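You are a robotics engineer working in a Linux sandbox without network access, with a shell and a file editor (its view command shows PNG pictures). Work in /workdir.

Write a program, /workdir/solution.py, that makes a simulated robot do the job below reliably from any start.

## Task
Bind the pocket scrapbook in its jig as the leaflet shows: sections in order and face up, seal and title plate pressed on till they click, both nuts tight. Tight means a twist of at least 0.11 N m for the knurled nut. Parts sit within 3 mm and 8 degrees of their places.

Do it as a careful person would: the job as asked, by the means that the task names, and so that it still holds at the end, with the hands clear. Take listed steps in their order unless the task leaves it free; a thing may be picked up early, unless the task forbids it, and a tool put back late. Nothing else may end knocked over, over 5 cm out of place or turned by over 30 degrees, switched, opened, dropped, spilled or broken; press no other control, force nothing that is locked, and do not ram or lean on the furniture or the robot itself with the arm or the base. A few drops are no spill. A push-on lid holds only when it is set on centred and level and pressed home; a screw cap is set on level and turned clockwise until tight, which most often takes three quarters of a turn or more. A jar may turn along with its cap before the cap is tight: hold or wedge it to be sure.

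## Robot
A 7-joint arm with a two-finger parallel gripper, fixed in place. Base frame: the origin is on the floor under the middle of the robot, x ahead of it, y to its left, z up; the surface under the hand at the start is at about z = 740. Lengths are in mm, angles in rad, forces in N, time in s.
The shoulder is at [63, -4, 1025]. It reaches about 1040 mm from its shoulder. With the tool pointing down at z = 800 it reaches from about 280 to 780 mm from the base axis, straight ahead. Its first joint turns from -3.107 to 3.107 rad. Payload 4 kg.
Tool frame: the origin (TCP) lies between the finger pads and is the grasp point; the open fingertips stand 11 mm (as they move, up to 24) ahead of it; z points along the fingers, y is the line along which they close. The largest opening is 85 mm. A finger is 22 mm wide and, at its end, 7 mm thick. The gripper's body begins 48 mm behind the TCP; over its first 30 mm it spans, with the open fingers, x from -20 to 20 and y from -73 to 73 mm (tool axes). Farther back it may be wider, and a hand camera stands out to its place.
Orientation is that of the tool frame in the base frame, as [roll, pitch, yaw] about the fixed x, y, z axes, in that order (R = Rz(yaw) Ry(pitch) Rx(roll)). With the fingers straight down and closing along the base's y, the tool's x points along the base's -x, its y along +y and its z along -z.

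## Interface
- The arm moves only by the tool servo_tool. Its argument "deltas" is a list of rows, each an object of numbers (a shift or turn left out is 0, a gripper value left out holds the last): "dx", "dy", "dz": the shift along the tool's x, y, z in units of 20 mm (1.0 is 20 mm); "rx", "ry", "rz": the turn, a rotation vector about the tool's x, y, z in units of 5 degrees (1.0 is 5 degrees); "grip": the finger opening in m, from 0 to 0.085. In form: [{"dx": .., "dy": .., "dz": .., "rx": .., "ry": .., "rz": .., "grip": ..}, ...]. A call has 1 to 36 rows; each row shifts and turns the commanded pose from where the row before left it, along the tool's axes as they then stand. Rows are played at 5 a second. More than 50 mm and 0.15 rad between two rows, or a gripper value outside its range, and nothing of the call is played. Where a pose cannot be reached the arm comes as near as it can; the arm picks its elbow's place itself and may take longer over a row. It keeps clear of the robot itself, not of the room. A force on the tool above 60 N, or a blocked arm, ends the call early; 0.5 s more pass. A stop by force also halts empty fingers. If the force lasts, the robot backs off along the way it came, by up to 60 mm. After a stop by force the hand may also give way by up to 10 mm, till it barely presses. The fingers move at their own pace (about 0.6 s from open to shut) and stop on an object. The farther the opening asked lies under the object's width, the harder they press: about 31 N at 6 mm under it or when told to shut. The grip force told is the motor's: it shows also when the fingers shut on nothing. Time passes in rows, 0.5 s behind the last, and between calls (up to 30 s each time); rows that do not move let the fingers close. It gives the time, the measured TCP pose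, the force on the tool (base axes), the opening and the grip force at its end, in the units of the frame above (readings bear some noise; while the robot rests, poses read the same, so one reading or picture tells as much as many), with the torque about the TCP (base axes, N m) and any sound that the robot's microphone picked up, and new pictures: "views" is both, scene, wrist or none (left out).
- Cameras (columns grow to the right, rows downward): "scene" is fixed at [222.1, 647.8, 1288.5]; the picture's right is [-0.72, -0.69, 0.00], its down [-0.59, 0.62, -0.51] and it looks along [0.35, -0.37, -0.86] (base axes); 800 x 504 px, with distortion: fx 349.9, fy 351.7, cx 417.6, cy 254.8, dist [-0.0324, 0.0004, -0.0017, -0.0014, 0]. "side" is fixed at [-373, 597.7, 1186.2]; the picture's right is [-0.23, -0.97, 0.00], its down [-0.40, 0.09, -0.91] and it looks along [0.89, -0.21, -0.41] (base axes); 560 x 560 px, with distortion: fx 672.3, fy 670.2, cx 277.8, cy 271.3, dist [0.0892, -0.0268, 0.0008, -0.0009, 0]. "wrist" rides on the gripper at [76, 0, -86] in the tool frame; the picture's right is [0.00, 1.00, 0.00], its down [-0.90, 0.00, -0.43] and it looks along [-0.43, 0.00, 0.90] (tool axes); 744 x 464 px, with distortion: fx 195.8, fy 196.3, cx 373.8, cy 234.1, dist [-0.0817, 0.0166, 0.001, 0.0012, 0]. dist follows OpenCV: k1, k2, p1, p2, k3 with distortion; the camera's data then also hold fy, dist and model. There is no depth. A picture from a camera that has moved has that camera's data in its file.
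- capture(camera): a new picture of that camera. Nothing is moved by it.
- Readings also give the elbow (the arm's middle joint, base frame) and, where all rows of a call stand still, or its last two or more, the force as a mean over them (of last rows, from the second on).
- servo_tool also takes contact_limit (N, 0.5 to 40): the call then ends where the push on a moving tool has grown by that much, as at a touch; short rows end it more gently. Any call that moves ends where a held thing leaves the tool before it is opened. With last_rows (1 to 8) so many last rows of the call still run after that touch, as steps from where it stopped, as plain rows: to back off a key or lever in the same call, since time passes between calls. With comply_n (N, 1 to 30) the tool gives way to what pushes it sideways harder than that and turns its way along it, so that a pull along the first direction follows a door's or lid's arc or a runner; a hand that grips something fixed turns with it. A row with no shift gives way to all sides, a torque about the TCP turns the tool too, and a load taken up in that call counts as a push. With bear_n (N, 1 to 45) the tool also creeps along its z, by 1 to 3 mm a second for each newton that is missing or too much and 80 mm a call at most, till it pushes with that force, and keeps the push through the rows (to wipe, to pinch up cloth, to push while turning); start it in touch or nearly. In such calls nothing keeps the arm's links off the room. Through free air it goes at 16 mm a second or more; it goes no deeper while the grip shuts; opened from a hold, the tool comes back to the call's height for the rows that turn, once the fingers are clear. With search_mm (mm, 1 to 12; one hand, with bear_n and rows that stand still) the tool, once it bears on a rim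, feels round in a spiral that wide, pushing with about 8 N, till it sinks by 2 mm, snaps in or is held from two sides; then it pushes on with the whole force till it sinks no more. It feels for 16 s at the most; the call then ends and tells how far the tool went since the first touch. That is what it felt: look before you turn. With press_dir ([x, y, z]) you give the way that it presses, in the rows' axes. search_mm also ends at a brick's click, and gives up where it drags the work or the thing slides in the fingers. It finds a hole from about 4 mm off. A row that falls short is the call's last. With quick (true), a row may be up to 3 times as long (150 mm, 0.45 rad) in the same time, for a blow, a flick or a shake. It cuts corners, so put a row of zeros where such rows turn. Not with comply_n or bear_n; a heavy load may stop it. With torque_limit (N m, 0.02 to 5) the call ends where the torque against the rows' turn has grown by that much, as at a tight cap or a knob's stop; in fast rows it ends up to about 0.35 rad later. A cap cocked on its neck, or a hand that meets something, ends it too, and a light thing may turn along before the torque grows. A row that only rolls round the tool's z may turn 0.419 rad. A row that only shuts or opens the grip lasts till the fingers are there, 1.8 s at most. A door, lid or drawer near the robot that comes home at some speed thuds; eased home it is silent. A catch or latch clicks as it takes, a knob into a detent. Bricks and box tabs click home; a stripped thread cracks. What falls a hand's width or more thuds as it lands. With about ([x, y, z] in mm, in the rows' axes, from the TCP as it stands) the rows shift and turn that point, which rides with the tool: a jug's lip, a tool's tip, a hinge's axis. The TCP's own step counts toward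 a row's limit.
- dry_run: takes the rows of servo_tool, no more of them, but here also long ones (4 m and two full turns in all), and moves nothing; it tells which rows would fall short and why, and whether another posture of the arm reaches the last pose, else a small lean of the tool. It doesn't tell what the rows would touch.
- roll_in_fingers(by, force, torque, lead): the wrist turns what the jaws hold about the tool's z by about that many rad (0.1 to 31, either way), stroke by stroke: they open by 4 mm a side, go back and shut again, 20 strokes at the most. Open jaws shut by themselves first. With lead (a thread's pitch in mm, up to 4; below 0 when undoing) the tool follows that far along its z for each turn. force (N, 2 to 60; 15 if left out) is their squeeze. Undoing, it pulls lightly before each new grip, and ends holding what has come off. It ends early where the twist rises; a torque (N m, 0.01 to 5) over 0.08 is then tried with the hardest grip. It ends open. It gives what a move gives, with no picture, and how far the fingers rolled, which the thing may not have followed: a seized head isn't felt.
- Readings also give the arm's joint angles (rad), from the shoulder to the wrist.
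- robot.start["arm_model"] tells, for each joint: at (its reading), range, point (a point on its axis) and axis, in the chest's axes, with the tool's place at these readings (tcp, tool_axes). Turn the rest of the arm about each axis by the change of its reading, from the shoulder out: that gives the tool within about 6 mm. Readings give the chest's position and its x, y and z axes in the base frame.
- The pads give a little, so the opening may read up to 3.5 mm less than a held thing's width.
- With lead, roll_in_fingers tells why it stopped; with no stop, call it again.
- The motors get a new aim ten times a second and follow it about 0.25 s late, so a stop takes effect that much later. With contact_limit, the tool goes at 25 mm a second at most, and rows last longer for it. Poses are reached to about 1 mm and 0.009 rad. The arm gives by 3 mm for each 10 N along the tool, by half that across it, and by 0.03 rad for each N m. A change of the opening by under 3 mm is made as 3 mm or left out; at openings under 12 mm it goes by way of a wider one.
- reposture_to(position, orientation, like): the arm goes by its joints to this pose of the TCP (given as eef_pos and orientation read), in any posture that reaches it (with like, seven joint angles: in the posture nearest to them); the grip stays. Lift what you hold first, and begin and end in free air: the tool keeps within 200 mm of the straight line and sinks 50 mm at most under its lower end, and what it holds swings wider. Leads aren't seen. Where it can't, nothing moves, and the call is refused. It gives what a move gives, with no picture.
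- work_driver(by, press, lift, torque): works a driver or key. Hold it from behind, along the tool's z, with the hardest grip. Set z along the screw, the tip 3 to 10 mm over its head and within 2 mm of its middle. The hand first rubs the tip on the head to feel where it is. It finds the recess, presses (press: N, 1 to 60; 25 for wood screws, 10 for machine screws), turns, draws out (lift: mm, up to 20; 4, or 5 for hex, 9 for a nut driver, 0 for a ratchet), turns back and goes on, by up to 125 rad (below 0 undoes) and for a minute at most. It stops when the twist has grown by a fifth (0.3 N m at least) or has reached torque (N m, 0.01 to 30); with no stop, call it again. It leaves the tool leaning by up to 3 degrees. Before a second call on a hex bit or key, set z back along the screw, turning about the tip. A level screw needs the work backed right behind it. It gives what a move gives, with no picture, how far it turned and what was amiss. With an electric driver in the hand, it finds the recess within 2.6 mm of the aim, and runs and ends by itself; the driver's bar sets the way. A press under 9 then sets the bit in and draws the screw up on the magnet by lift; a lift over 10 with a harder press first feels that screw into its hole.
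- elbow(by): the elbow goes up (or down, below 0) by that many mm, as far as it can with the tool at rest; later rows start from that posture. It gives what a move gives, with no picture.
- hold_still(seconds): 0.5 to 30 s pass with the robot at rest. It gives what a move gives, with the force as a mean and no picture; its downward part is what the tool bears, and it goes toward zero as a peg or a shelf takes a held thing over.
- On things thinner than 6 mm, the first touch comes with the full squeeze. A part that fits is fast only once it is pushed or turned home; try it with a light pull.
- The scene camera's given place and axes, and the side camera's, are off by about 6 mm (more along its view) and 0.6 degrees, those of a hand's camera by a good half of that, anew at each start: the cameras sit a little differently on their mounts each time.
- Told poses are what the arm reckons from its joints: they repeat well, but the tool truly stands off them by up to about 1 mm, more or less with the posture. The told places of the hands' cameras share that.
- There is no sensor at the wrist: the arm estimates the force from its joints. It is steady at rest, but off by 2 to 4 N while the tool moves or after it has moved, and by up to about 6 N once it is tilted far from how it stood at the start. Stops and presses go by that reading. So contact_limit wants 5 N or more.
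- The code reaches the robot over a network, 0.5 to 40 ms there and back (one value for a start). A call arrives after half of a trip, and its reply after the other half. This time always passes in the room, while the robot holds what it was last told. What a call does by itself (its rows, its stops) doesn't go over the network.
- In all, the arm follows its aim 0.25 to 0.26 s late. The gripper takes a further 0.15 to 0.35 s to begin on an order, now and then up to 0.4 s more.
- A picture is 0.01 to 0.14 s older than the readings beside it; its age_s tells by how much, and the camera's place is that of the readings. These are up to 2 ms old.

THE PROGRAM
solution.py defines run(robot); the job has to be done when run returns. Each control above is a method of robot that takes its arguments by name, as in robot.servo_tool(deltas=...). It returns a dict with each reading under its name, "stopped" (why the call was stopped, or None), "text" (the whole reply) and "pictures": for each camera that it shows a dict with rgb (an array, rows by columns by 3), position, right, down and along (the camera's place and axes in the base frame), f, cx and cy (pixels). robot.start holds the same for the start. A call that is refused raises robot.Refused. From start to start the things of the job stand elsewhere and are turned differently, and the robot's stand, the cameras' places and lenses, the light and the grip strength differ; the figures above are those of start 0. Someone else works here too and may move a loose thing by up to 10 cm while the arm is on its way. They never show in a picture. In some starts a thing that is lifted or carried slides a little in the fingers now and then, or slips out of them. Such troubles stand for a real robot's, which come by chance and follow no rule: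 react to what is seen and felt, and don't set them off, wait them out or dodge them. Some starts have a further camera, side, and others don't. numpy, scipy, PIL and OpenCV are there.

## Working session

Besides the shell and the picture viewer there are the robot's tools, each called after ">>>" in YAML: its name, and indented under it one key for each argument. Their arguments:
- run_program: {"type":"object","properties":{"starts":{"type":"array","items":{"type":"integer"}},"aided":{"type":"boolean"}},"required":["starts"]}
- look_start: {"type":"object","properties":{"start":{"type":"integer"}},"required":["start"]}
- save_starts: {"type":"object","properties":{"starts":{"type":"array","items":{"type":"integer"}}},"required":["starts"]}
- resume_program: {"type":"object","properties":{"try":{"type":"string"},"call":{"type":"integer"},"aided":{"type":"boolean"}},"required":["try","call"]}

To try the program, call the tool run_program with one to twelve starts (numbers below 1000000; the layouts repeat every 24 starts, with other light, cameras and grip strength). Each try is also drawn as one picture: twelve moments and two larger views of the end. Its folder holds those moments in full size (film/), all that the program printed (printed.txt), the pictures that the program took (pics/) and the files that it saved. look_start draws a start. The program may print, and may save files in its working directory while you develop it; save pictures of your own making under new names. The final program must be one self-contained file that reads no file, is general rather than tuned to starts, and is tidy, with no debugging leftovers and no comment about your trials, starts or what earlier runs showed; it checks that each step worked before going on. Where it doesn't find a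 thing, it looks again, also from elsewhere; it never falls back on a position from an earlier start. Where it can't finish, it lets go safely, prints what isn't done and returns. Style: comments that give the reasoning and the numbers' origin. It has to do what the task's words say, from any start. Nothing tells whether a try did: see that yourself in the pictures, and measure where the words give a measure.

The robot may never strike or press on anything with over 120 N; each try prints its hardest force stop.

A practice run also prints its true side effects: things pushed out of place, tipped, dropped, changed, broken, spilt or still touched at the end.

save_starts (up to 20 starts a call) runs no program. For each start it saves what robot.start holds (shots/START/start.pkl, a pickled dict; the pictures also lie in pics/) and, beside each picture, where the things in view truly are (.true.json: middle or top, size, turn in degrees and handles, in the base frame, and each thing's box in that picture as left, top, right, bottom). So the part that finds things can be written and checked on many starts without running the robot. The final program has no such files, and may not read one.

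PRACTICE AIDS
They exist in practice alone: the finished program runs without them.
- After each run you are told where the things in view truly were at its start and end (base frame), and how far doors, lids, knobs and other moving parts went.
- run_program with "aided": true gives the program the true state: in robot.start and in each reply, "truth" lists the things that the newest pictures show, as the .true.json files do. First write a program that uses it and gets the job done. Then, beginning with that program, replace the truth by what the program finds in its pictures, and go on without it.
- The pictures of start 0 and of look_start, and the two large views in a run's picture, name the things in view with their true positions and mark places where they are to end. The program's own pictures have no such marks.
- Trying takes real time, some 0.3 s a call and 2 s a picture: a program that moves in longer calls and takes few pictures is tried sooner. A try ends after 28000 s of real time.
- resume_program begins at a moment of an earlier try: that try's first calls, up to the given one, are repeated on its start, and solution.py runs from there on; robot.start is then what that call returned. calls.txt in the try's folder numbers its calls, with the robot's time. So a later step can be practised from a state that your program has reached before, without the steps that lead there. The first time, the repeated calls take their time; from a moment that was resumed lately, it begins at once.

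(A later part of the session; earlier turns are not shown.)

>>> run_program:
  starts: [4]

```text
start 4: the program ran to its end; ended at 683 s after 493 calls; force stops 8, the hardest at 85 N; side effects: none; picture: runs/021_start4/film.png
truly, at the start (base frame, mm): binding jig middle [470.0, -375.0, 751.0], turned -90.0 degrees; back cover middle [369.0, -242.0, 783.0], turned -98.0 degrees; road map section middle [541.0, -617.0, 753.0], turned -95.0 degrees; marbled section middle [393.0, -68.0, 753.0], turned -97.0 degrees; ledger section middle [401.0, -610.0, 753.0], turned -91.0 degrees; bus ticket section middle [507.0, -261.0, 753.0], turned -99.0 degrees; postage section middle [537.0, -705.0, 753.0], turned -95.0 degrees; music section middle [381.0, -155.0, 753.0], turned -97.0 degrees; blue patterned section middle [545.0, -529.0, 753.0], turned -91.0 degrees; moth section middle [531.0, -87.0, 753.0], turned -99.0 degrees; dictionary section middle [397.0, -698.0, 753.0], turned -95.0 degrees; shell section middle [519.0, -174.0, 753.0], turned -97.0 degrees; front cover middle [405.0, -522.0, 753.0], turned -93.0 degrees; brass spine strip middle [634.0, -390.0, 752.0], turned -9.0 degrees; bee seal medallion middle [336.0, -377.0, 754.0], turned -99.0 degrees; title plate middle [326.0, -440.0, 753.0], turned -99.0 degrees
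truly, at the end (base frame, mm): binding jig middle [470.0, -375.0, 751.0], turned -90.0 degrees; back cover middle [471.0, -376.0, 790.0], turned -90.0 degrees; road map section middle [446.0, -292.0, 751.0], turned 83.0 degrees; marbled section middle [471.0, -376.0, 768.0], turned -90.0 degrees; ledger section middle [471.0, -376.0, 772.0], turned -90.0 degrees; bus ticket section middle [471.0, -376.0, 776.0], turned -90.0 degrees; postage section middle [471.0, -376.0, 781.0], turned -90.0 degrees; music section middle [471.0, -375.0, 785.0], turned -90.0 degrees; blue patterned section middle [471.0, -375.0, 790.0], turned -90.0 degrees; moth section middle [471.0, -375.0, 794.0], turned -90.0 degrees; dictionary section middle [470.0, -376.0, 763.0], turned -90.0 degrees; shell section middle [519.0, -174.0, 753.0], turned -97.0 degrees; front cover middle [405.0, -522.0, 753.0], turned -93.0 degrees; brass spine strip middle [634.0, -390.0, 752.0], turned -9.0 degrees; bee seal medallion middle [336.0, -377.0, 754.0], turned -99.0 degrees; title plate middle [326.0, -440.0, 753.0], turned -99.0 degrees
setback: stopped in row 12: the held thing left the tool; the commanded pose is now the measured one
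setback: stopped in row 7: the held thing left the tool; the commanded pose is now the measured one
setback: found no way to take the moth section
setback: stopped in row 2: the force on the tool passed its limit at 85 N (the readings are from after the stop); the commanded pose is now the measured one
setback: stopped in row 5: the force on the tool passed its limit at 60 N (the readings are from after the stop); the commanded pose is now the measured one
setback: stopped in row 2: the force on the tool passed its limit at 80 N (the readings are from after the stop); the commanded pose is now the measured one
setback: stopped in row 2: the force on the tool passed its limit at 84 N (the readings are from after the stop); the commanded pose is now the measured one
setback: stopped in row 2: the force on the tool passed its limit at 84 N (the readings are from after the stop); the commanded pose is now the measured one
setback: stopped in row 2: the force on the tool passed its limit at 85 N (the readings are from after the stop); the commanded pose is now the measured one
setback: stopped in row 2: the force on the tool passed its limit at 83 N (the readings are from after the stop); the commanded pose is now the measured one
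setback: stopped in row 2: the force on the tool passed its limit at 69 N (the readings are from after the stop); the commanded pose is now the measured one
Not done: dictionary section, shell section, front cover, title plate, seal, brass strip, first nut, second nut
```

```bash
cd /workdir; wc -l src/*.py; cut -c1-210 runs/021_start4/log.txt | head -150
```

```text
   10 src/00_head.py
  339 src/10_camera.py
   58 src/15_search.py
  139 src/20_arm.py
  263 src/30_parts.py
   86 src/40_grasp.py
   52 src/50_book.py
  143 src/55_stock.py
  499 src/60_job.py
 1589 total
[0 c0 v0] == find_jig cpu 0
[32 c16 v8] cal True [ 469.76 -374.03  758.  ] -89.9 [-1.23  1.4   0.33  0.24  0.21 -0.06]
[32 c16 v8] == lay_back_cover cpu 6
[36 c18 v9]   note back cover [('(-133.7,-99.9,756.1 y-7.7 t0.6)', np.float64(0.83))]
[47 c20 v10]   note back cover [('(-132.1,-101.0,755.7 y-7.7 t0.0)', np.float64(0.83)), ('(-127.4,-67.3,754.4 y172.2 t3.3)', np.float64(0.51))]
[49 c22 v11]   measure q 0.81 (-132.2,-101.0,754.8 y-7.8 t0.0) from (-132.1,-101.0,755.7 y-7.7 t0.0)
[49 c22 v11]  grasp back cover (-132.2,-101.0,754.8 y-7.8 t0.0) side 0 cost 0.0 lean [0. 0.] roll -62 doubt 3.5
[56 c27 v12]   hold [ 0.33 -0.26  0.65] [-0.7   0.22  0.24] sup 0.77 op 74.5
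[58 c29 v13]   book (-0.1,0.0,758.1 y0.0 t0.0)
[61 c32 v14]   hold [ 0.56 -0.2   0.66] [-0.29  0.48  0.11] sup 0.8 op 74.5
[64 c34 v14]   feel lay_back_cover True above goal 4.8 side [ 0.82 -0.35] F [0.9, -0.1, 0.8]
[68 c39 v16]   book (-0.2,0.5,762.3 y0.2 t0.1)
[68 c39 v16] == new cpu 14
[112 c69 v31]    road map section (242.0,69.5,756.3 y-4.8 t0.3) q 0.98 doubt 1.7 next 5.8 rival 8.2
[112 c69 v31]    marbled section (-307.0,-75.7,755.1 y-6.9 t0.2) q 0.8 doubt 11.0 next 32.5 rival 30.2
[112 c69 v31]    ledger section (234.7,-70.1,755.9 y-1.0 t0.8) q 0.95 doubt 5.4 next 15.9 rival 15.2
[112 c69 v31]    bus ticket section (-113.1,38.1,756.2 y-8.9 t0.4) q 0.93 doubt 13.6 next 17.9 rival 14.6
[112 c69 v31]    postage section (330.2,64.9,755.8 y-4.7 t0.4) q 0.91 doubt 2.6 next 23.7 rival 19.9
[112 c69 v31]    music section (-220.0,-88.1,756.4 y-7.0 t0.1) q 0.96 doubt 3.6 next 6.4 rival 6.4
[112 c69 v31]    blue patterned section (154.5,74.1,755.7 y-0.9 t1.0) q 0.96 doubt 3.9 next 20.2 rival 21.2
[112 c69 v31]    moth section (9.1,-2.3,751.5 y-0.7 t2.7) q 0.75 doubt 17.5 next 11.4 rival 9.9
[112 c69 v31]    dictionary section (322.4,-75.2,756.1 y-4.9 t0.4) q 0.88 doubt 3.7 next 6.4 rival 5.8
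[112 c69 v31]    shell section (-200.4,50.1,755.7 y-7.0 t0.5) q 0.94 doubt 14.5 next 16.5 rival 10.8
[112 c69 v31]    front cover (146.5,-64.7,756.4 y-2.5 t2.3) q 0.8 doubt 5.9 next 25.0 rival 9.4
[112 c69 v31]    tracks 16 bare 57
[112 c69 v31] == thread road map section cpu 26
[120 c73 v33]   measure q 0.82 (242.5,69.2,756.2 y-4.8 t0.0) from (242.7,69.1,757.4 y-4.7 t0.8)
[120 c73 v33]  grasp road map section (242.5,69.2,756.2 y-4.8 t0.0) side 90 cost 20.0 lean [ 0. 20.] roll 48 doubt 1.6
[125 c78 v34]   hold [-0.72 -0.39 -2.27] [ 0.5  -0.5   0.15] sup 0.93 op 54.1
[133 c80 v34]   feel set_aside True above goal 5.5 side [-1.44  0.65] F [1.2, 0.4, 0.5]
[135 c82 v34]  set aside at (-397.0,24.3,744.4 y-0.0 t0.0)
[139 c86 v36]   measure q 0.89 (-397.9,22.8,745.0 y0.4 t0.0) from (-397.8,22.9,745.4 y0.4 t0.5)
[139 c86 v36]  grasp road map section (-397.9,22.8,745.0 y0.4 t0.0) side 90 cost 0.0 lean [0. 0.] roll -3 doubt 1.6
[144 c91 v37]   hold [-0.77 -0.04 -0.59] [-0.2   0.22  0.14] sup 0.9 op 54.1
[146 c92 v37] STOP stopped in row 12: the held thing left the tool; the commanded pose is now the measured one (-116.3,-18.8,860.1 y90.4 t0.1) [2.4, 1.0, 1.2] 43.5
[146 c92 v37] SETBACK stopped in row 12: the held thing left the tool; the commanded pose is now the measured one
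[150 c95 v38]   FORGET road map section (9.1,-2.3,751.5 y-0.7 t2.7)
[150 c95 v38]   FORGET road map section (368.7,-147.7,755.7 y-0.8 t1.3)
[150 c95 v38]  raked to (368.7,-147.7,755.7 y-0.8 t1.3)
[152 c97 v39]   FORGET road map section (-2.0,24.5,743.4 y0.1 t0.2)
[161 c103 v42]   measure q 0.81 (-158.3,-12.1,760.1 y-1.9 t4.6) from (-158.3,-12.1,759.9 y-1.8 t4.0)
[161 c103 v42]  grasp road map section (-158.3,-12.1,760.1 y-1.9 t4.6) side 90 cost 0.0 lean [0. 0.] roll 27 doubt 5.1
[166 c108 v43]   hold [-1.05 -0.79 -0.07] [-0.64  0.49  0.  ] sup 0.89 op 54.1
[167 c109 v43] STOP stopped in row 7: the held thing left the tool; the commanded pose is now the measured one (-21.9,-35.1,859.6 y89.1 t1.7) [1.8, -0.6, 0.4] 44.4
[167 c109 v43] SETBACK stopped in row 7: the held thing left the tool; the commanded pose is now the measured one
[182 c118 v47]   measure q 0.79 (323.0,-75.4,755.2 y-4.7 t1.8) from (322.9,-75.7,754.0 y-5.0 t1.4)
[182 c118 v47]  grasp road map section (323.0,-75.4,755.2 y-4.7 t1.8) side 90 cost 22.25 lean [ 0. 20.] roll 61 doubt 8.1
[187 c123 v48]   hold [-0.73  0.61  1.09] [ 0.78 -0.02 -0.03] sup 0.72 op 54.1
[196 c125 v48]   feel set_aside True above goal 8.3 side [-1.07  0.91] F [2.5, -0.9, 2.1]
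[198 c127 v48]  set aside at (-397.0,24.3,744.4 y-0.0 t0.0)
[201 c131 v50]   measure q 0.82 (-398.2,22.5,744.4 y0.4 t0.0) from (-398.3,22.7,743.9 y0.5 t0.3)
[201 c131 v50]  grasp road map section (-398.2,22.5,744.4 y0.4 t0.0) side 90 cost 0.0 lean [0. 0.] roll -3 doubt 8.0
[206 c136 v51]   hold [-0.76 -0.36 -0.08] [ 0.11  0.14 -0.07] sup 0.79 op 54.1
[210 c138 v52]   book (-0.1,0.3,758.4 y0.2 t0.1)
[213 c141 v53]   hold [-0.68 -0.94 -0.3 ] [0.14 0.01 0.14] sup 0.89 op 54.1
[220 c147 v53]   feel thread False above goal -0.1 side [-0.28  0.02] F [1.6, 1.3, 1.1]
[223 c148 v53]   feel thread True above goal 2.2 side [-0.48  0.52] F [1.0, 0.0, 2.0]
[226 c153 v55] == thread marbled section cpu 39
[231 c157 v57]   measure q 0.69 (-307.1,-75.6,755.6 y-6.9 t0.0) from (-307.3,-75.4,754.9 y-6.7 t2.0)
[231 c157 v57]  grasp marbled section (-307.1,-75.6,755.6 y-6.9 t0.0) side 90 cost 0.0 lean [0. 0.] roll 5 doubt 12.1
[236 c162 v58]   hold [-0.86 -1.02 -0.49] [-0.59 -0.17  0.26] sup 0.77 op 54.1
[239 c164 v59]   book (-0.3,0.7,758.2 y-0.2 t0.0)
[241 c167 v60]   hold [-0.16  0.71 -0.2 ] [ 1.2   0.08 -0.31] sup 0.75 op 54.1
[244 c169 v60]   feel thread False above goal -0.8 side [ 0.13 -0.55] F [0.9, 0.2, 1.3]
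[247 c170 v60]   feel thread True above goal 4.8 side [ 0.23 -0.65] F [2.1, 1.5, 0.3]
[250 c175 v62] == thread ledger section cpu 40
[255 c179 v64]   measure q 0.84 (235.6,-69.2,755.9 y-0.5 t0.0) from (235.5,-69.2,756.1 y-0.5 t0.4)
[255 c179 v64]  grasp ledger section (235.6,-69.2,755.9 y-0.5 t0.0) side 90 cost 0.0 lean [0. 0.] roll 60 doubt 5.6
[260 c184 v65]   hold [-1.1  -0.31 -0.13] [0.44 0.56 0.33] sup 0.88 op 54.1
[262 c186 v66]   book (-0.2,0.2,758.1 y0.0 t0.0)
[265 c189 v67]   hold [-0.94 -0.46 -0.74] [-0.01  0.32  0.58] sup 0.9 op 54.1
[269 c192 v67]   feel thread True above goal 5.6 side [ 0.24 -0.38] F [0.3, -0.2, 1.3]
[271 c195 v68]   book (-0.2,0.1,758.1 y0.1 t0.0)
[273 c198 v69]   hold [-0.95 -0.39 -0.72] [0.   0.23 0.43] sup 0.9 op 54.1
[276 c200 v69]   feel thread False above goal -0.1 side [ 0.39 -0.43] F [1.3, 0.2, 0.8]
[279 c201 v69]   feel thread False above goal 2.1 side [ 0.59 -0.83] F [-0.2, 1.8, 3.5]
[282 c206 v71] == thread bus ticket section cpu 42
[286 c210 v73]   measure q 0.73 (-113.3,38.3,755.6 y-9.3 t0.0) from (-113.4,38.4,755.6 y-9.3 t1.2)
[286 c210 v73]  grasp bus ticket section (-113.3,38.3,755.6 y-9.3 t0.0) side 90 cost 0.0 lean [0. 0.] roll 21 doubt 15.6
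[298 c221 v76]   measure q 0.75 (-122.1,39.7,755.5 y-8.9 t0.0) from (-122.1,39.7,755.7 y-8.8 t0.7)
[298 c221 v76]  grasp bus ticket section (-122.1,39.7,755.5 y-8.9 t0.0) side 90 cost 2.25 lean [0. 0.] roll 20 doubt 19.5
[303 c226 v77]   hold [-0.38 -0.55  0.07] [0.73 0.07 0.46] sup 0.84 op 54.1
[306 c228 v78]   book (0.4,0.5,758.3 y-0.2 t0.0)
[308 c231 v79]   hold [-0.44 -0.11 -0.54] [-1.55  0.18  0.37] sup 0.64 op 54.1
[312 c234 v79]   feel thread False above goal 0.2 side [-0.27  0.17] F [1.3, 0.3, 0.1]
[314 c235 v79]   feel thread False above goal 1.6 side [ 0.03 -0.73] F [0.8, 0.6, 3.8]
[318 c240 v81] == thread postage section cpu 44
[323 c244 v83]   measure q 0.89 (329.2,66.2,755.6 y-4.5 t0.0) from (329.1,66.5,754.6 y-4.4 t1.7)
[323 c244 v83]  grasp postage section (329.2,66.2,755.6 y-4.5 t0.0) side 90 cost 52.0 lean [-3. 40.] roll 50 doubt 2.8
[328 c249 v84]   hold [-1.    1.01 -0.15] [-0.68  0.03 -0.24] sup 0.94 op 54.4
[333 c251 v84]   feel set_aside True above goal 5.6 side [ 0.47 -0.7 ] F [1.8, -1.1, 0.5]
[335 c253 v84]  set aside at (234.8,-69.0,755.4 y-0.5 t0.0)
[339 c257 v86]   measure q 0.86 (235.1,-67.5,755.9 y-2.5 t0.0) from (235.1,-67.6,756.2 y-2.5 t0.8)
[339 c257 v86]  grasp postage section (235.1,-67.5,755.9 y-2.5 t0.0) side 90 cost 0.0 lean [0. 0.] roll 58 doubt 2.9
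[344 c262 v87]   hold [-0.5  -0.02  0.43] [ 0.55 -0.02  0.12] sup 0.87 op 54.1
[347 c264 v88]   book (0.5,0.1,758.3 y-0.3 t0.0)
[349 c267 v89]   hold [-0.3   0.77  1.57] [ 1.14 -0.21 -0.16] sup 0.76 op 54.1
[355 c272 v89]   feel thread False above goal -0.0 side [-0.03  0.03] F [1.7, -1.0, 0.1]
[358 c273 v89]   feel thread True above goal 4.5 side [-0.03  0.23] F [0.8, 1.5, 2.2]
[361 c278 v91] == thread music section cpu 46
[365 c282 v93]   measure q 0.83 (-220.6,-89.8,755.7 y-5.8 t0.1) from (-220.5,-89.8,755.5 y-5.7 t0.4)
[365 c282 v93]  grasp music section (-220.6,-89.8,755.7 y-5.8 t0.1) side 90 cost 0.0 lean [0. 0.] roll 20 doubt 3.7
[370 c287 v94]   hold [-0.73 -0.19 -0.16] [ 0.17 -0.14 -0.04] sup 0.77 op 54.1
[373 c289 v95]   book (0.1,-0.4,758.6 y0.0 t0.0)
[375 c292 v96]   hold [-0.42  0.36  1.1 ] [ 1.17 -0.21 -0.37] sup 0.75 op 54.1
[381 c297 v96]   feel thread False above goal 0.2 side [0.26 0.16] F [1.3, 0.2, 1.3]
[383 c298 v96]   feel thread True above goal 4.2 side [ 0.36 -0.34] F [2.7, 0.0, 1.4]
[387 c303 v98] == thread blue patterned section cpu 47
[391 c307 v100]   measure q 0.84 (154.1,75.6,755.8 y-0.7 t0.0) from (154.0,75.6,755.9 y-0.7 t0.8)
[391 c307 v100]  grasp blue patterned section (154.1,75.6,755.8 y-0.7 t0.0) side 90 cost 2.25 lean [0. 0.] roll 48 doubt 4.4
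[396 c312 v101]   hold [-0.62  0.46 -0.3 ] [ 0.28 -0.   -0.16] sup 0.89 op 54.1
[398 c314 v102]   book (-0.1,0.1,758.2 y0.2 t0.1)
[400 c317 v103]   hold [-0.88  0.61 -0.63] [-0.23  0.08 -0.15] sup 0.86 op 54.1
[404 c320 v103]   feel thread False above goal 0.4 side [0.24 0.1 ] F [1.1, 0.0, 0.0]
[406 c321 v103]   feel thread False above goal 2.3 side [ 0.14 -0.6 ] F [-0.3, -0.5, 5.5]
[410 c326 v105] == thread moth section cpu 48
[418 c330 v107]   FORGET moth section (304.3,-2.1,749.9 y86.8 t1.0)
[430 c336 v110]   FORGET moth section (0.1,-48.9,747.6 y89.8 t1.2)
[464 c346 v115]   FORGET moth section (196.5,87.5,822.7 y-92.9 t0.6)
[466 c348 v116]   FORGET moth section (149.8,-8.2,823.7 y-93.7 t1.5)
[469 c350 v117]   FORGET moth section (231.8,-52.0,822.5 y-93.2 t1.0)
[508 c362 v123]   FORGET moth section (196.5,87.7,822.9 y-92.9 t0.9)
[508 c362 v123] SETBACK found no way to take the moth section
[511 c365 v124]   FORGET moth section (150.9,-8.2,824.0 y-91.8 t1.6)
[513 c367 v125]   FORGET moth section (230.3,-51.3,823.1 y-93.2 t1.1)
[553 c379 v131]   FORGET moth section (196.3,87.8,822.4 y-92.9 t1.0)
[555 c381 v132]   FORGET moth section (149.9,-6.9,824.9 y-92.5 t1.7)
[557 c383 v133]   FORGET moth section (230.8,-51.8,822.7 y-93.1 t0.9)
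[563 c387 v135]   measure q 0.84 (-287.4,63.4,755.5 y-9.0 t0.0) from (-287.6,63.4,755.5 y-9.1 t0.6)
[563 c387 v135]  grasp moth section (-287.4,63.4,755.5 y-9.0 t0.0) side 90 cost 0.0 lean [0. 0.] roll 2 doubt 24.6
[568 c392 v136]   hold [-0.67 -0.27  0.64] [-0.24 -0.18  0.2 ] sup 0.77 op 54.1
[572 c394 v137]   book (0.0,-0.1,758.5 y0.1 t0.1)
[574 c397 v138]   hold [-0.41 -0.04  1.02] [ 1.33  0.03 -0.32] sup 0.79 op 54.1
[576 c399 v138]   feel thread False above goal -0.4 side [-0.07 -0.25] F [0.8, -0.2, 0.1]
[578 c400 v138]   feel thread True above goal 4.0 side [ 0.13 -0.45] F [0.2, 0.1, 2.5]
[582 c405 v140] == thread dictionary section cpu 115
[587 c411 v143]   measure q 0.78 (-82.2,-23.0,754.1 y173.1 t18.8) from (-83.6,-22.3,746.6 y172.4 t1.4)
[587 c411 v143]  grasp dictionary section (-82.2,-23.0,754.1 y173.1 t18.8) side -90 cost 0.0 lean [0. 0.] roll 31 doubt 9.5
[589 c413 v143] STOP stopped in row 2: the force on the tool passed its limit at 85 N (the readings are from after the stop); the c (-82.1,-18.1,808.2 y82.1 t12.3) [0.3, 0.7, 2.0] 68.0
[589 c413 v143] SETBACK stopped in row 2: the force on the tool passed its limit at 85 N (the readings are from after the stop); the commanded pose is now the measured one
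[590 c414 v143]   feel recover True above goal -60.1 side [1.3 1.8] F [0.2, 1.3, 1.6]
[597 c422 v147]   measure q 0.77 (-82.0,-23.0,753.7 y173.1 t18.8) from (-83.6,-22.3,747.8 y172.6 t1.1)
[597 c422 v147]  grasp dictionary section (-82.0,-23.0,753.7 y173.1 t18.8) side -90 cost 0.0 lean [0. 0.] roll 31 doubt 9.3
[599 c423 v147] STOP stopped in row 5: the force on the tool passed its limit at 60 N (the readings are from after the stop); the c (-84.2,-18.1,807.4 y82.4 t12.5) [2.1, 2.1, 2.0] 68.0
[599 c423 v147] SETBACK stopped in row 5: the force on the tool passed its limit at 60 N (the readings are from after the stop); the commanded pose is now the measured one
[600 c424 v147]   feel recover True above goal -60.7 side [-0.1 -0.5] F [0.6, -0.2, 1.7]
[601 c426 v148]   FORGET dictionary section (-82.0,-23.0,753.7 y173.1 t18.8)
[606 c428 v149]   FORGET dictionary section (-157.6,-8.4,768.4 y-97.7 t0.3)
[616 c434 v152]   measure q 0.8 (-82.2,-22.7,754.5 y173.1 t18.9) from (-83.8,-22.4,749.2 y172.9 t1.4)
[616 c434 v152]  grasp dictionary section (-82.2,-22.7,754.5 y173.1 t18.9) side -90 cost 0.0 lean [0. 0.] roll 31 doubt 10.8
```

View /workdir/runs/021_start4/film.png

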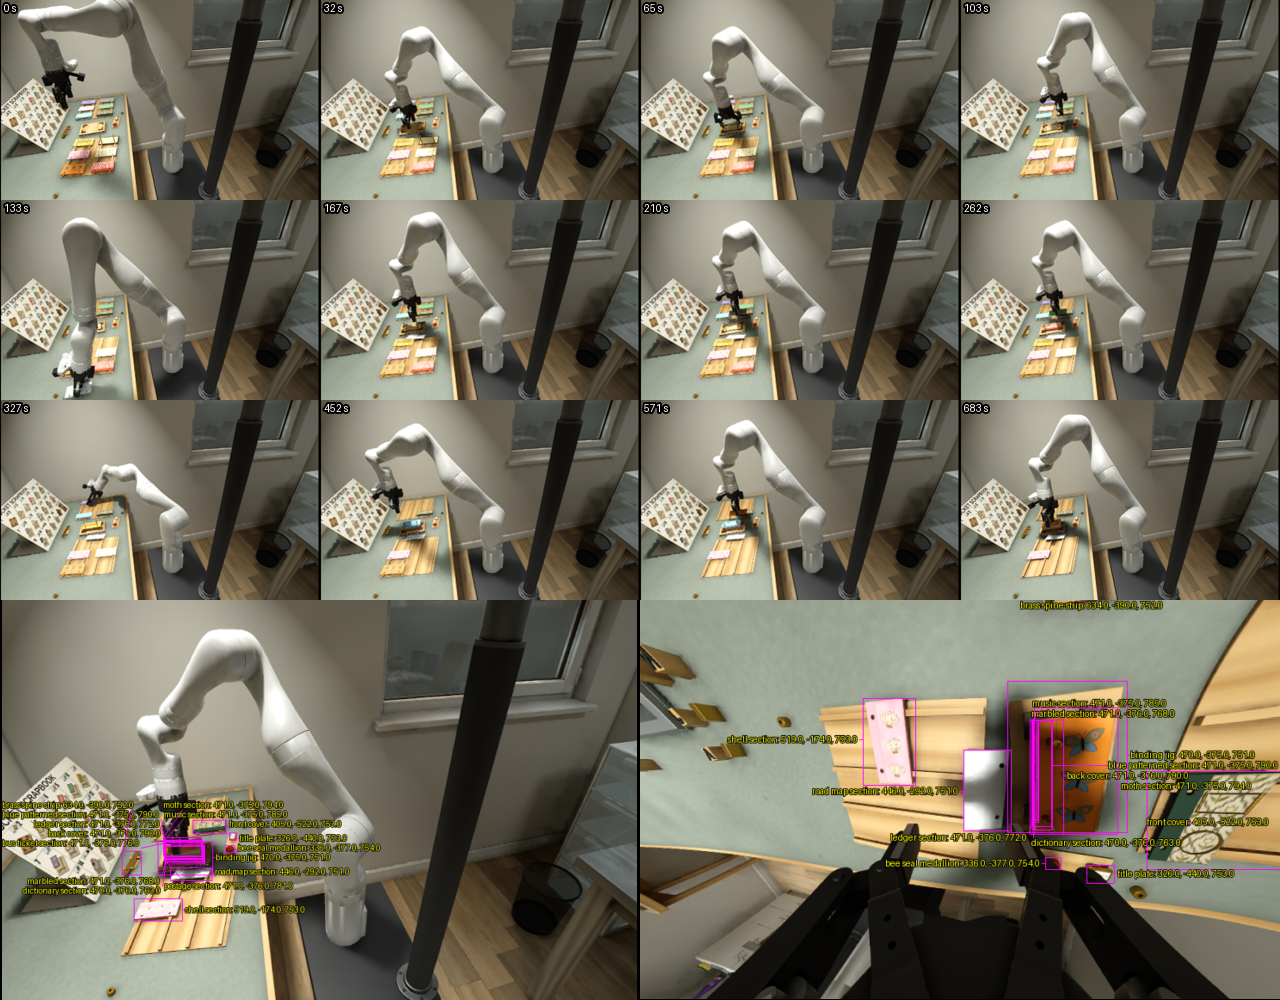

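```bash
cd /workdir; ls; wc -l src/*; cat src/00_head.py src/10_camera.py src/15_search.py
```

```text
__pycache__
dev
pics
runs
shots
solution.py
src
start0
sv
view
   10 src/00_head.py
  339 src/10_camera.py
   58 src/15_search.py
  139 src/20_arm.py
  263 src/30_parts.py
   86 src/40_grasp.py
   52 src/50_book.py
  143 src/55_stock.py
  499 src/60_job.py
 1589 total
"""Binds the pocket scrapbook."""
import copy
import math

import cv2
import numpy as np
from scipy.optimize import linear_sum_assignment
from scipy.spatial.transform import Rotation


# ---------------------------------------------------------------- geometry

UP = np.array([0.0, 0.0, 1.0])


def heading(angle):
    """Level unit vector at this angle from the base's x."""
    return np.array([math.cos(angle), math.sin(angle), 0.0])


def bearing(vector):
    return math.atan2(vector[1], vector[0])


def wrap(angle):
    return (angle + math.pi) % (2 * math.pi) - math.pi


def turn(rotation_vector):
    return cv2.Rodrigues(np.asarray(rotation_vector, float))[0]


def turn_vector(matrix):
    return Rotation.from_matrix(matrix).as_rotvec()


def unit(vectors):
    return vectors / (np.linalg.norm(vectors, axis=-1, keepdims=True) + 1e-12)


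def at_height(point, z):
    return np.array([point[0], point[1], z], float)


def level_gap(a, b):
    return math.hypot(a[0] - b[0], a[1] - b[1])


def ramp(value, bad, good):
    return float(np.clip((value - bad) / (good - bad), 0, 1))


class Pose:
    """A frame: origin p (mm) and axes R (columns). pose(points) gives its points in the parent frame."""

    def __init__(self, p, R=np.eye(3)):
        self.p, self.R = np.array(p, float), np.array(R, float)

    @staticmethod
    def level(p, yaw):
        return Pose(p, turn(UP * yaw))

    def __call__(self, points):
        return np.asarray(points, float) @ self.R.T + self.p

    def __matmul__(self, other):
        return Pose(self(other.p), self.R @ other.R)

    def local(self, points):
        return (np.asarray(points, float) - self.p) @ self.R

    def inverse(self):
        return Pose(-self.p @ self.R, self.R.T)

    def shifted(self, by):
        return Pose(self.p + by, self.R)

    def nudged(self, six):
        """Shifted by six[:3] and turned about its own origin by six[3:], both in the parent's axes."""
        return Pose(self.p + six[:3], turn(six[3:]) @ self.R)

    def spun(self, angle):
        return Pose(self.p, self.R @ turn(UP * angle))

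    @property
    def yaw(self):
        return bearing(self.R[:, 0])

    @property
    def tilt(self):
        return math.acos(min(1.0, abs(self.R[2, 2])))


# ---------------------------------------------------------------- pictures

def fingertip(opening):
    """How far the fingertips stand ahead of the TCP; felt by touching the table at these openings."""
    return float(np.interp(opening, [0, 16, 28, 40, 54, 66, 85], [24.0, 24.3, 23.9, 22.8, 20.6, 17.4, 11.0]))


def box_corners(xs, ys, zs):
    return np.array([(x, y, z) for x in xs for y in ys for z in zs], float)


def hand_hulls(opening):
    """Convex pieces that cover the gripper, in the tool frame: body, then pad and links of each finger."""
    tip, half = fingertip(opening), opening / 2
    hulls = [np.vstack([box_corners((-20, 20), (-35, 35), (-48,)), box_corners((-38, 38), (-45, 45), (-75, -100))])]
    for side in (-1, 1):
        knuckle = box_corners((-14, 14), (side * half, side * (half + 15)), (tip - 36,))
        hulls.append(np.vstack([box_corners((-11, 11), (side * half, side * (half + 7.5)), (tip,)), knuckle]))
        hulls.append(np.vstack([knuckle, box_corners((-20, 20), (side * (half + 2), side * (half + 22)), (tip - 48,)),
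                                box_corners((-20, 20), (side * 8, side * (64 + half / 4)), (-62, -90))]))
    return hulls


class View:
    """One picture and its camera. mount is the found error of the hand camera's told pose, in its own axes."""

    def __init__(self, picture, mount=np.zeros(6), tool=None, opening=0.0):
        self.rgb = np.asarray(picture["rgb"], np.float32)
        u, _, vt = np.linalg.svd(np.array([picture["right"], picture["down"], picture["along"]], float).T)
        self.told = Pose(picture["position"], u @ vt)
        self.focal = np.array([picture["f"], picture.get("fy", picture["f"])], float)
        self.middle = np.array([picture["cx"], picture["cy"]], float)
        self.dist = np.array(picture.get("dist", np.zeros(5)), float)
        self.tool, self.opening = tool, opening
        self.remount(mount)
        self.clear = np.ones(self.rgb.shape[:2], np.uint8)
        if tool is not None:
            for hull in hand_hulls(opening):
                self.blank(tool(hull))

    def remount(self, mount):
        self.camera = self.told @ Pose(mount[:3], turn(mount[3:]))

    def recoloured(self, rgb):
        other = copy.copy(self)
        other.rgb = np.asarray(rgb, np.float32)
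        return other

    def project(self, points):
        local = self.camera.local(points)
        depth = np.maximum(local[..., 2], 1.0)
        x, y = local[..., 0] / depth, local[..., 1] / depth
        r2 = np.minimum(x * x + y * y, 9.0)  # the lens polynomial means nothing far outside the picture
        k1, k2, p1, p2, k3 = self.dist
        gain = 1 + r2 * (k1 + r2 * (k2 + r2 * k3))
        bent = np.stack([x * gain + 2 * p1 * x * y + p2 * (r2 + 2 * x * x),
                         y * gain + p1 * (r2 + 2 * y * y) + 2 * p2 * x * y], -1)
        return np.where(local[..., 2:] > 1.0, bent * self.focal + self.middle, -1e4)

    def blank(self, hull, margin=3):
        """Leaves out the part of the picture that a convex body covers."""
        # Points between the corners follow the bent outline that the wide lens gives a straight edge.
        dense = np.vstack([hull * share + hull[:, None] * (1 - share) for share in (0.25, 0.5)]).reshape(-1, 3)
        pixels = self.project(dense[self.camera.local(dense)[:, 2] > 5])
        if len(pixels) > 2:
            outline = cv2.convexHull(np.clip(pixels, -3000, 3000).round().astype(np.int32))
            cv2.fillConvexPoly(self.clear, outline, 0)
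            cv2.polylines(self.clear, [outline], True, 0, 2 * margin)

    def sample(self, pixels):
        """Colours at these pixels, and whether each lies in the picture and clear of the hand."""
        grid = pixels.reshape(pixels.shape[0], -1, 2).astype(np.float32)
        colours = cv2.remap(self.rgb, grid, None, cv2.INTER_CUBIC, borderMode=cv2.BORDER_REPLICATE)
        seen = cv2.remap(self.clear, grid, None, cv2.INTER_NEAREST) > 0
        return colours.reshape(pixels.shape[:-1] + (3,)), seen.reshape(pixels.shape[:-1])

    def colours(self, pose, outline):
        """The colours in sight along an outline, lifted off zero so that ratios hold in deep shade."""
        colours, seen = self.sample(self.project(pose(outline.points.reshape(-1, 3))))
        return np.maximum(colours[seen], 0) + 8 if seen.any() else np.ones((1, 3))

    def plan(self, pose, half, step):
        """The picture redrawn on a plane: rows run along the pose's y, columns along its x."""
        xs, ys = (np.arange(-round(h / step), round(h / step) + 1) * step for h in half)
        points = pose(np.stack(np.broadcast_arrays(xs[None, :], ys[:, None], 0.0), -1))
        return self.sample(self.project(points)) + (points,)


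# ---------------------------------------------------------------- fitting outlines to pictures

SAMPLES = 6  # per piece of an outline; their mean profile evens out grain and printed patterns


class Outline:
    """Short pieces of a thing's edges in its own frame.

    points, out (away from the thing) and along are pieces x SAMPLES x 3. sign is +1 where the outside is the
    brighter side, -1 where it is the darker, 0 where that isn't known.
    """

    def __init__(self, points, out, along, sign=0, weight=1.0):
        self.points = np.asarray(points, float)
        self.out, self.along = (np.broadcast_to(v, self.points.shape) for v in (out, along))
        self.sign, self.weight = (np.broadcast_to(v, len(self.points)).astype(float) for v in (sign, weight))

    def __add__(self, other):
        return Outline(*(np.concatenate([getattr(self, name), getattr(other, name)])
                         for name in ("points", "out", "along", "sign", "weight")))

    def only(self, keep):
        return Outline(self.points[keep], self.out[keep], self.along[keep], self.sign[keep], self.weight[keep])

    def moved(self, by, trust=1.0):
        return Outline(self.points + by, self.out, self.along, self.sign, self.weight * trust)

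    def facing(self, eye):
        """Tangent of the angle under which the wall below each piece is seen; below 0 the wall is hidden."""
        sight = eye - self.points.mean(1)
        return (sight * self.out.mean(1)).sum(1) / np.maximum(sight[:, 2], 1.0)

    def upper_rim(self, eye):
        """A wall in view adds its foot as a second edge close by, so its rim is trusted less."""
        return Outline(self.points, self.out, self.along, self.sign,
                       self.weight * np.where(self.facing(eye) > 0.03, 0.3, 1.0))

    def silhouette(self, eye, height):
        """The outer edge of a body of one colour: the foot of walls in view, the rim of the others."""
        drop = np.where(self.facing(eye) > 0, height, 0.0)[:, None, None] * UP
        return Outline(self.points - drop, self.out, self.along, self.sign, self.weight)


def joined(outlines):
    first, *others = outlines
    return sum(others, first)


def spread(pieces):
    return ((np.arange(pieces * SAMPLES) + 0.5) / (pieces * SAMPLES)).reshape(pieces, SAMPLES, 1)


def line(start, end, out, piece=10.0, **kind):
    start, end = np.asarray(start, float), np.asarray(end, float)
    pieces = max(1, round(np.linalg.norm(end - start) / piece))
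    return Outline(start + spread(pieces) * (end - start), out, unit(end - start), **kind)


def polygon(corners, z=0.0, trim=1.5, piece=10.0, **kind):
    """Sides of a polygon, each cut short by trim at its corners, which blur rounds off."""
    corners = np.array([at_height(c, z) for c in corners])
    following = np.roll(corners, -1, 0)
    sense = np.sign(np.cross(corners, following)[:, 2].sum())
    return joined(line(a + unit(b - a) * trim, b - unit(b - a) * trim, sense * np.cross(unit(b - a), UP), piece, **kind)
                  for a, b in zip(corners, following))


def rectangle(half, **kind):
    x, y = half
    return polygon([(x, -y), (x, y), (-x, y), (-x, -y)], **kind)


def circle(centre, radius, pieces=8, **kind):
    angles = spread(pieces)[..., 0] * 2 * math.pi
    out = np.stack([np.cos(angles), np.sin(angles), 0 * angles], -1)
    return Outline(np.asarray(centre, float) + radius * out, out, np.cross(UP, out), **kind)


def rod(eye, foot, low, high, radius, **kind):
    """The two silhouette lines of an upright rod."""
    foot = np.asarray(foot, float)
    sight = at_height(eye - foot, 0.0)
    side = unit(np.cross(UP, sight))
    left, right = (line(foot + s * radius * side + low * UP, foot + s * radius * side + high * UP, s * side, **kind)
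                   for s in (-1, 1))
    return left + right


class Edges:
    """Where a picture shows the pieces of an outline, looked for within reach pixels of a supposed pose."""

    def __init__(self, view, outline, pose, reach):
        world = pose(outline.points)
        pixels = view.project(world)
        along = unit(view.project(world + 0.5 * outline.along @ pose.R.T) - pixels)
        normal = along[..., ::-1] * [1, -1]
        outward = view.project(world + 0.5 * outline.out @ pose.R.T) - pixels
        normal = normal * np.where((normal * outward).sum(-1, keepdims=True) < 0, -1, 1)
        steps = np.arange(-reach - 1.0, reach + 1.01, 0.25)
        colours, seen = view.sample(pixels[:, :, None] + normal[:, :, None] * steps[:, None])
        profile = colours.mean(1)
        # The step over 1.5 pixels, relative to the brightness there, so that shade and full light count alike.
        step = (profile[:, 6:] - profile[:, :-6]) / (profile.mean((1, 2)) + 40)[:, None, None]
        strength = np.sqrt((step ** 2).mean(-1))
        strength[step.mean(-1) * outline.sign[:, None] < 0] = 0
        offsets, inner = steps[4:-4], strength[:, 1:-1]
        peak = (inner >= strength[:, :-2]) & (inner > strength[:, 2:])
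        best = (peak * inner * np.exp(-(offsets / reach) ** 2)).argmax(1)
        rows = np.arange(len(best))
        before, top, after = (strength[rows, best + k] for k in range(3))
        offset = offsets[best] + 0.125 * (before - after) / np.minimum(before - 2 * top + after, -1e-6)
        visible = seen[:, :, len(steps) // 2 - 4:len(steps) // 2 + 5].all((1, 2)) & seen[rows, :, best + 4].all(1)
        found = visible & peak[rows, best] & (top > 0.025)
        self.view, self.outline, self.found, self.visible = view, outline, found, visible
        self.points, self.normal = outline.points[found], normal[found]
        self.target = (pixels * normal).sum(-1).mean(1)[found] + offset[found]
        self.weight = (outline.weight * np.minimum(top / 0.12, 1.0))[found]

    def errors(self, pose):
        return (self.view.project(pose(self.points)) * self.normal).sum(-1).mean(1) - self.target


EDGE_NOISE = 0.35  # pixels; the scatter of a piece about a good fit


class Fit:
    """The pose of a thing from its outline in one or more views.

    shape(eye) gives the outline as seen from eye (in the thing's frame). The guess holds the result with the
    spreads in sigma (mm, rad; its own axes). Where mount is given, the hand camera's mount is refined too.
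    support is the share of the pieces in sight that lie on an edge; shown is the share in sight.
    """

    def __init__(self, views, shape, guess, sigma, reaches=(5, 3, 2, 1.5), mount=None):
        sigma = np.array(sigma if mount is None else (*sigma, *MOUNT_SIGMA), float)
        state = np.zeros(6) if mount is None else np.r_[np.zeros(6), mount]

        def pose_at(values):
            if mount is not None:
                for view in views:
                    view.remount(values[6:])
            return guess @ Pose(values[:3], turn(values[3:6]))

        def errors_at(values):
            pose = pose_at(values)
            return np.concatenate([e.errors(pose) for e in edges])

        probe = np.tile([1e-2] * 3 + [1e-4] * 3, len(state) // 6)
        for reach in reaches:
            pose = pose_at(state)
            edges = [Edges(view, shape(pose.local(view.camera.p)), pose, reach) for view in views]
            weight = np.concatenate([e.weight for e in edges])
            errors = errors_at(state)
            slopes = np.stack([errors_at(state + d) - errors for d in np.diag(probe)], 1) / probe
            change = np.zeros(len(state))
            for width in np.geomspace(reach, max(reach / 4, 0.5), 6):  # stray edges lose their say step by step
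                trust = weight / (1 + ((errors + slopes @ change) / width) ** 2) ** 2 / EDGE_NOISE ** 2
                normal = slopes.T @ (slopes * trust[:, None]) + np.diag(sigma ** -2)
                change = -np.linalg.solve(normal, slopes.T @ (trust * errors) + state / sigma ** 2)
            state = state + change
        self.pose, self.mount, self.edges = pose_at(state), state[6:], edges
        in_sight = sum((e.outline.weight * e.visible).sum() for e in edges)
        self.support = (weight * np.exp(-(errors_at(state) / 0.9) ** 2)).sum() / max(in_sight, 1e-6)
        self.shown = in_sight / sum(e.outline.weight.sum() for e in edges)


# The hand camera is told to be off by about 3.5 mm (more along its view) and 0.35 degrees.
MOUNT_SIGMA = (5.0, 5.0, 10.0, 0.01, 0.01, 0.01)


# ---------------------------------------------------------------- searching pictures

class Plan:
    """A picture redrawn from above on a level plane, to be searched for outlines."""

    def __init__(self, view, centre, half, step):
        self.view, self.step = view, step
        self.rgb, self.seen, self.points = view.plan(Pose(centre), (half, half), step)
        # Very flat lines of sight smear the picture beyond use.
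        sight = view.camera.p - self.points
        self.seen &= sight[..., 2] > 0.42 * np.linalg.norm(sight, axis=-1)
        smooth = cv2.GaussianBlur(self.rgb, (0, 0), 0.7)
        level = smooth.mean(-1, keepdims=True) + 40
        gx, gy = (cv2.Sobel(smooth, cv2.CV_32F, dx, 1 - dx) / 8 / level for dx in (1, 0))
        self.steepness = np.sqrt((gx * gx + gy * gy).mean(-1))
        # An edge's direction as a doubled angle is the same for either sense of the step, and sums to
        # nothing over a pattern. Its length nears 1 for a clear edge, however strong.
        scale = self.seen / (self.steepness ** 2 + 0.025 ** 2)
        self.field = [cv2.GaussianBlur((part.mean(-1) * scale).astype(np.float32), (0, 0), 0.6)
                      for part in (gx * gx - gy * gy, 2 * gx * gy)]

    def scores(self, outline, yaw):
        """For each place, the mean agreement of the edges there with the outline at this yaw (1 at best)."""
        R = turn(UP * yaw)
        points = outline.points.reshape(-1, 3) @ R.T
        angle = np.arctan2(*(outline.out.reshape(-1, 3) @ R.T)[:, 1::-1].T)
        weight = np.repeat(outline.weight, SAMPLES) / outline.weight.sum() / SAMPLES
        cells = np.round(points[:, 1::-1] / self.step).astype(int)
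        half = np.abs(cells).max(0)
        total = 0
        for part, wave in zip(self.field, (np.cos, np.sin)):
            kernel = np.zeros(2 * half + 1, np.float32)
            np.add.at(kernel, tuple((cells + half).T), weight * wave(2 * angle))
            total = total + cv2.filter2D(part, -1, kernel, borderType=cv2.BORDER_CONSTANT)
        return total

    def score(self, outline, pose):
        return self.scores(outline, pose.yaw).flat[np.linalg.norm(self.points - pose.p, axis=-1).argmin()]

    def matches(self, outline, yaws, least, apart, most=12):
        """The best places and yaws for a flat outline, at least apart mm from each other."""
        best, which = np.full(self.seen.shape, -1.0, np.float32), np.zeros(self.seen.shape)
        for yaw in yaws:
            scores = self.scores(outline, yaw)
            which[scores > best] = yaw
            best = np.maximum(best, scores)
        found = []
        while len(found) < most and best.max() > least:
            cell = np.unravel_index(best.argmax(), best.shape)
            found.append(Pose.level(self.points[cell], which[cell]))
            cv2.circle(best, (int(cell[1]), int(cell[0])), round(apart / self.step), -1.0, -1)
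        return found


def half_turn(step_degrees):
    return np.radians(np.arange(0, 180, step_degrees))
```

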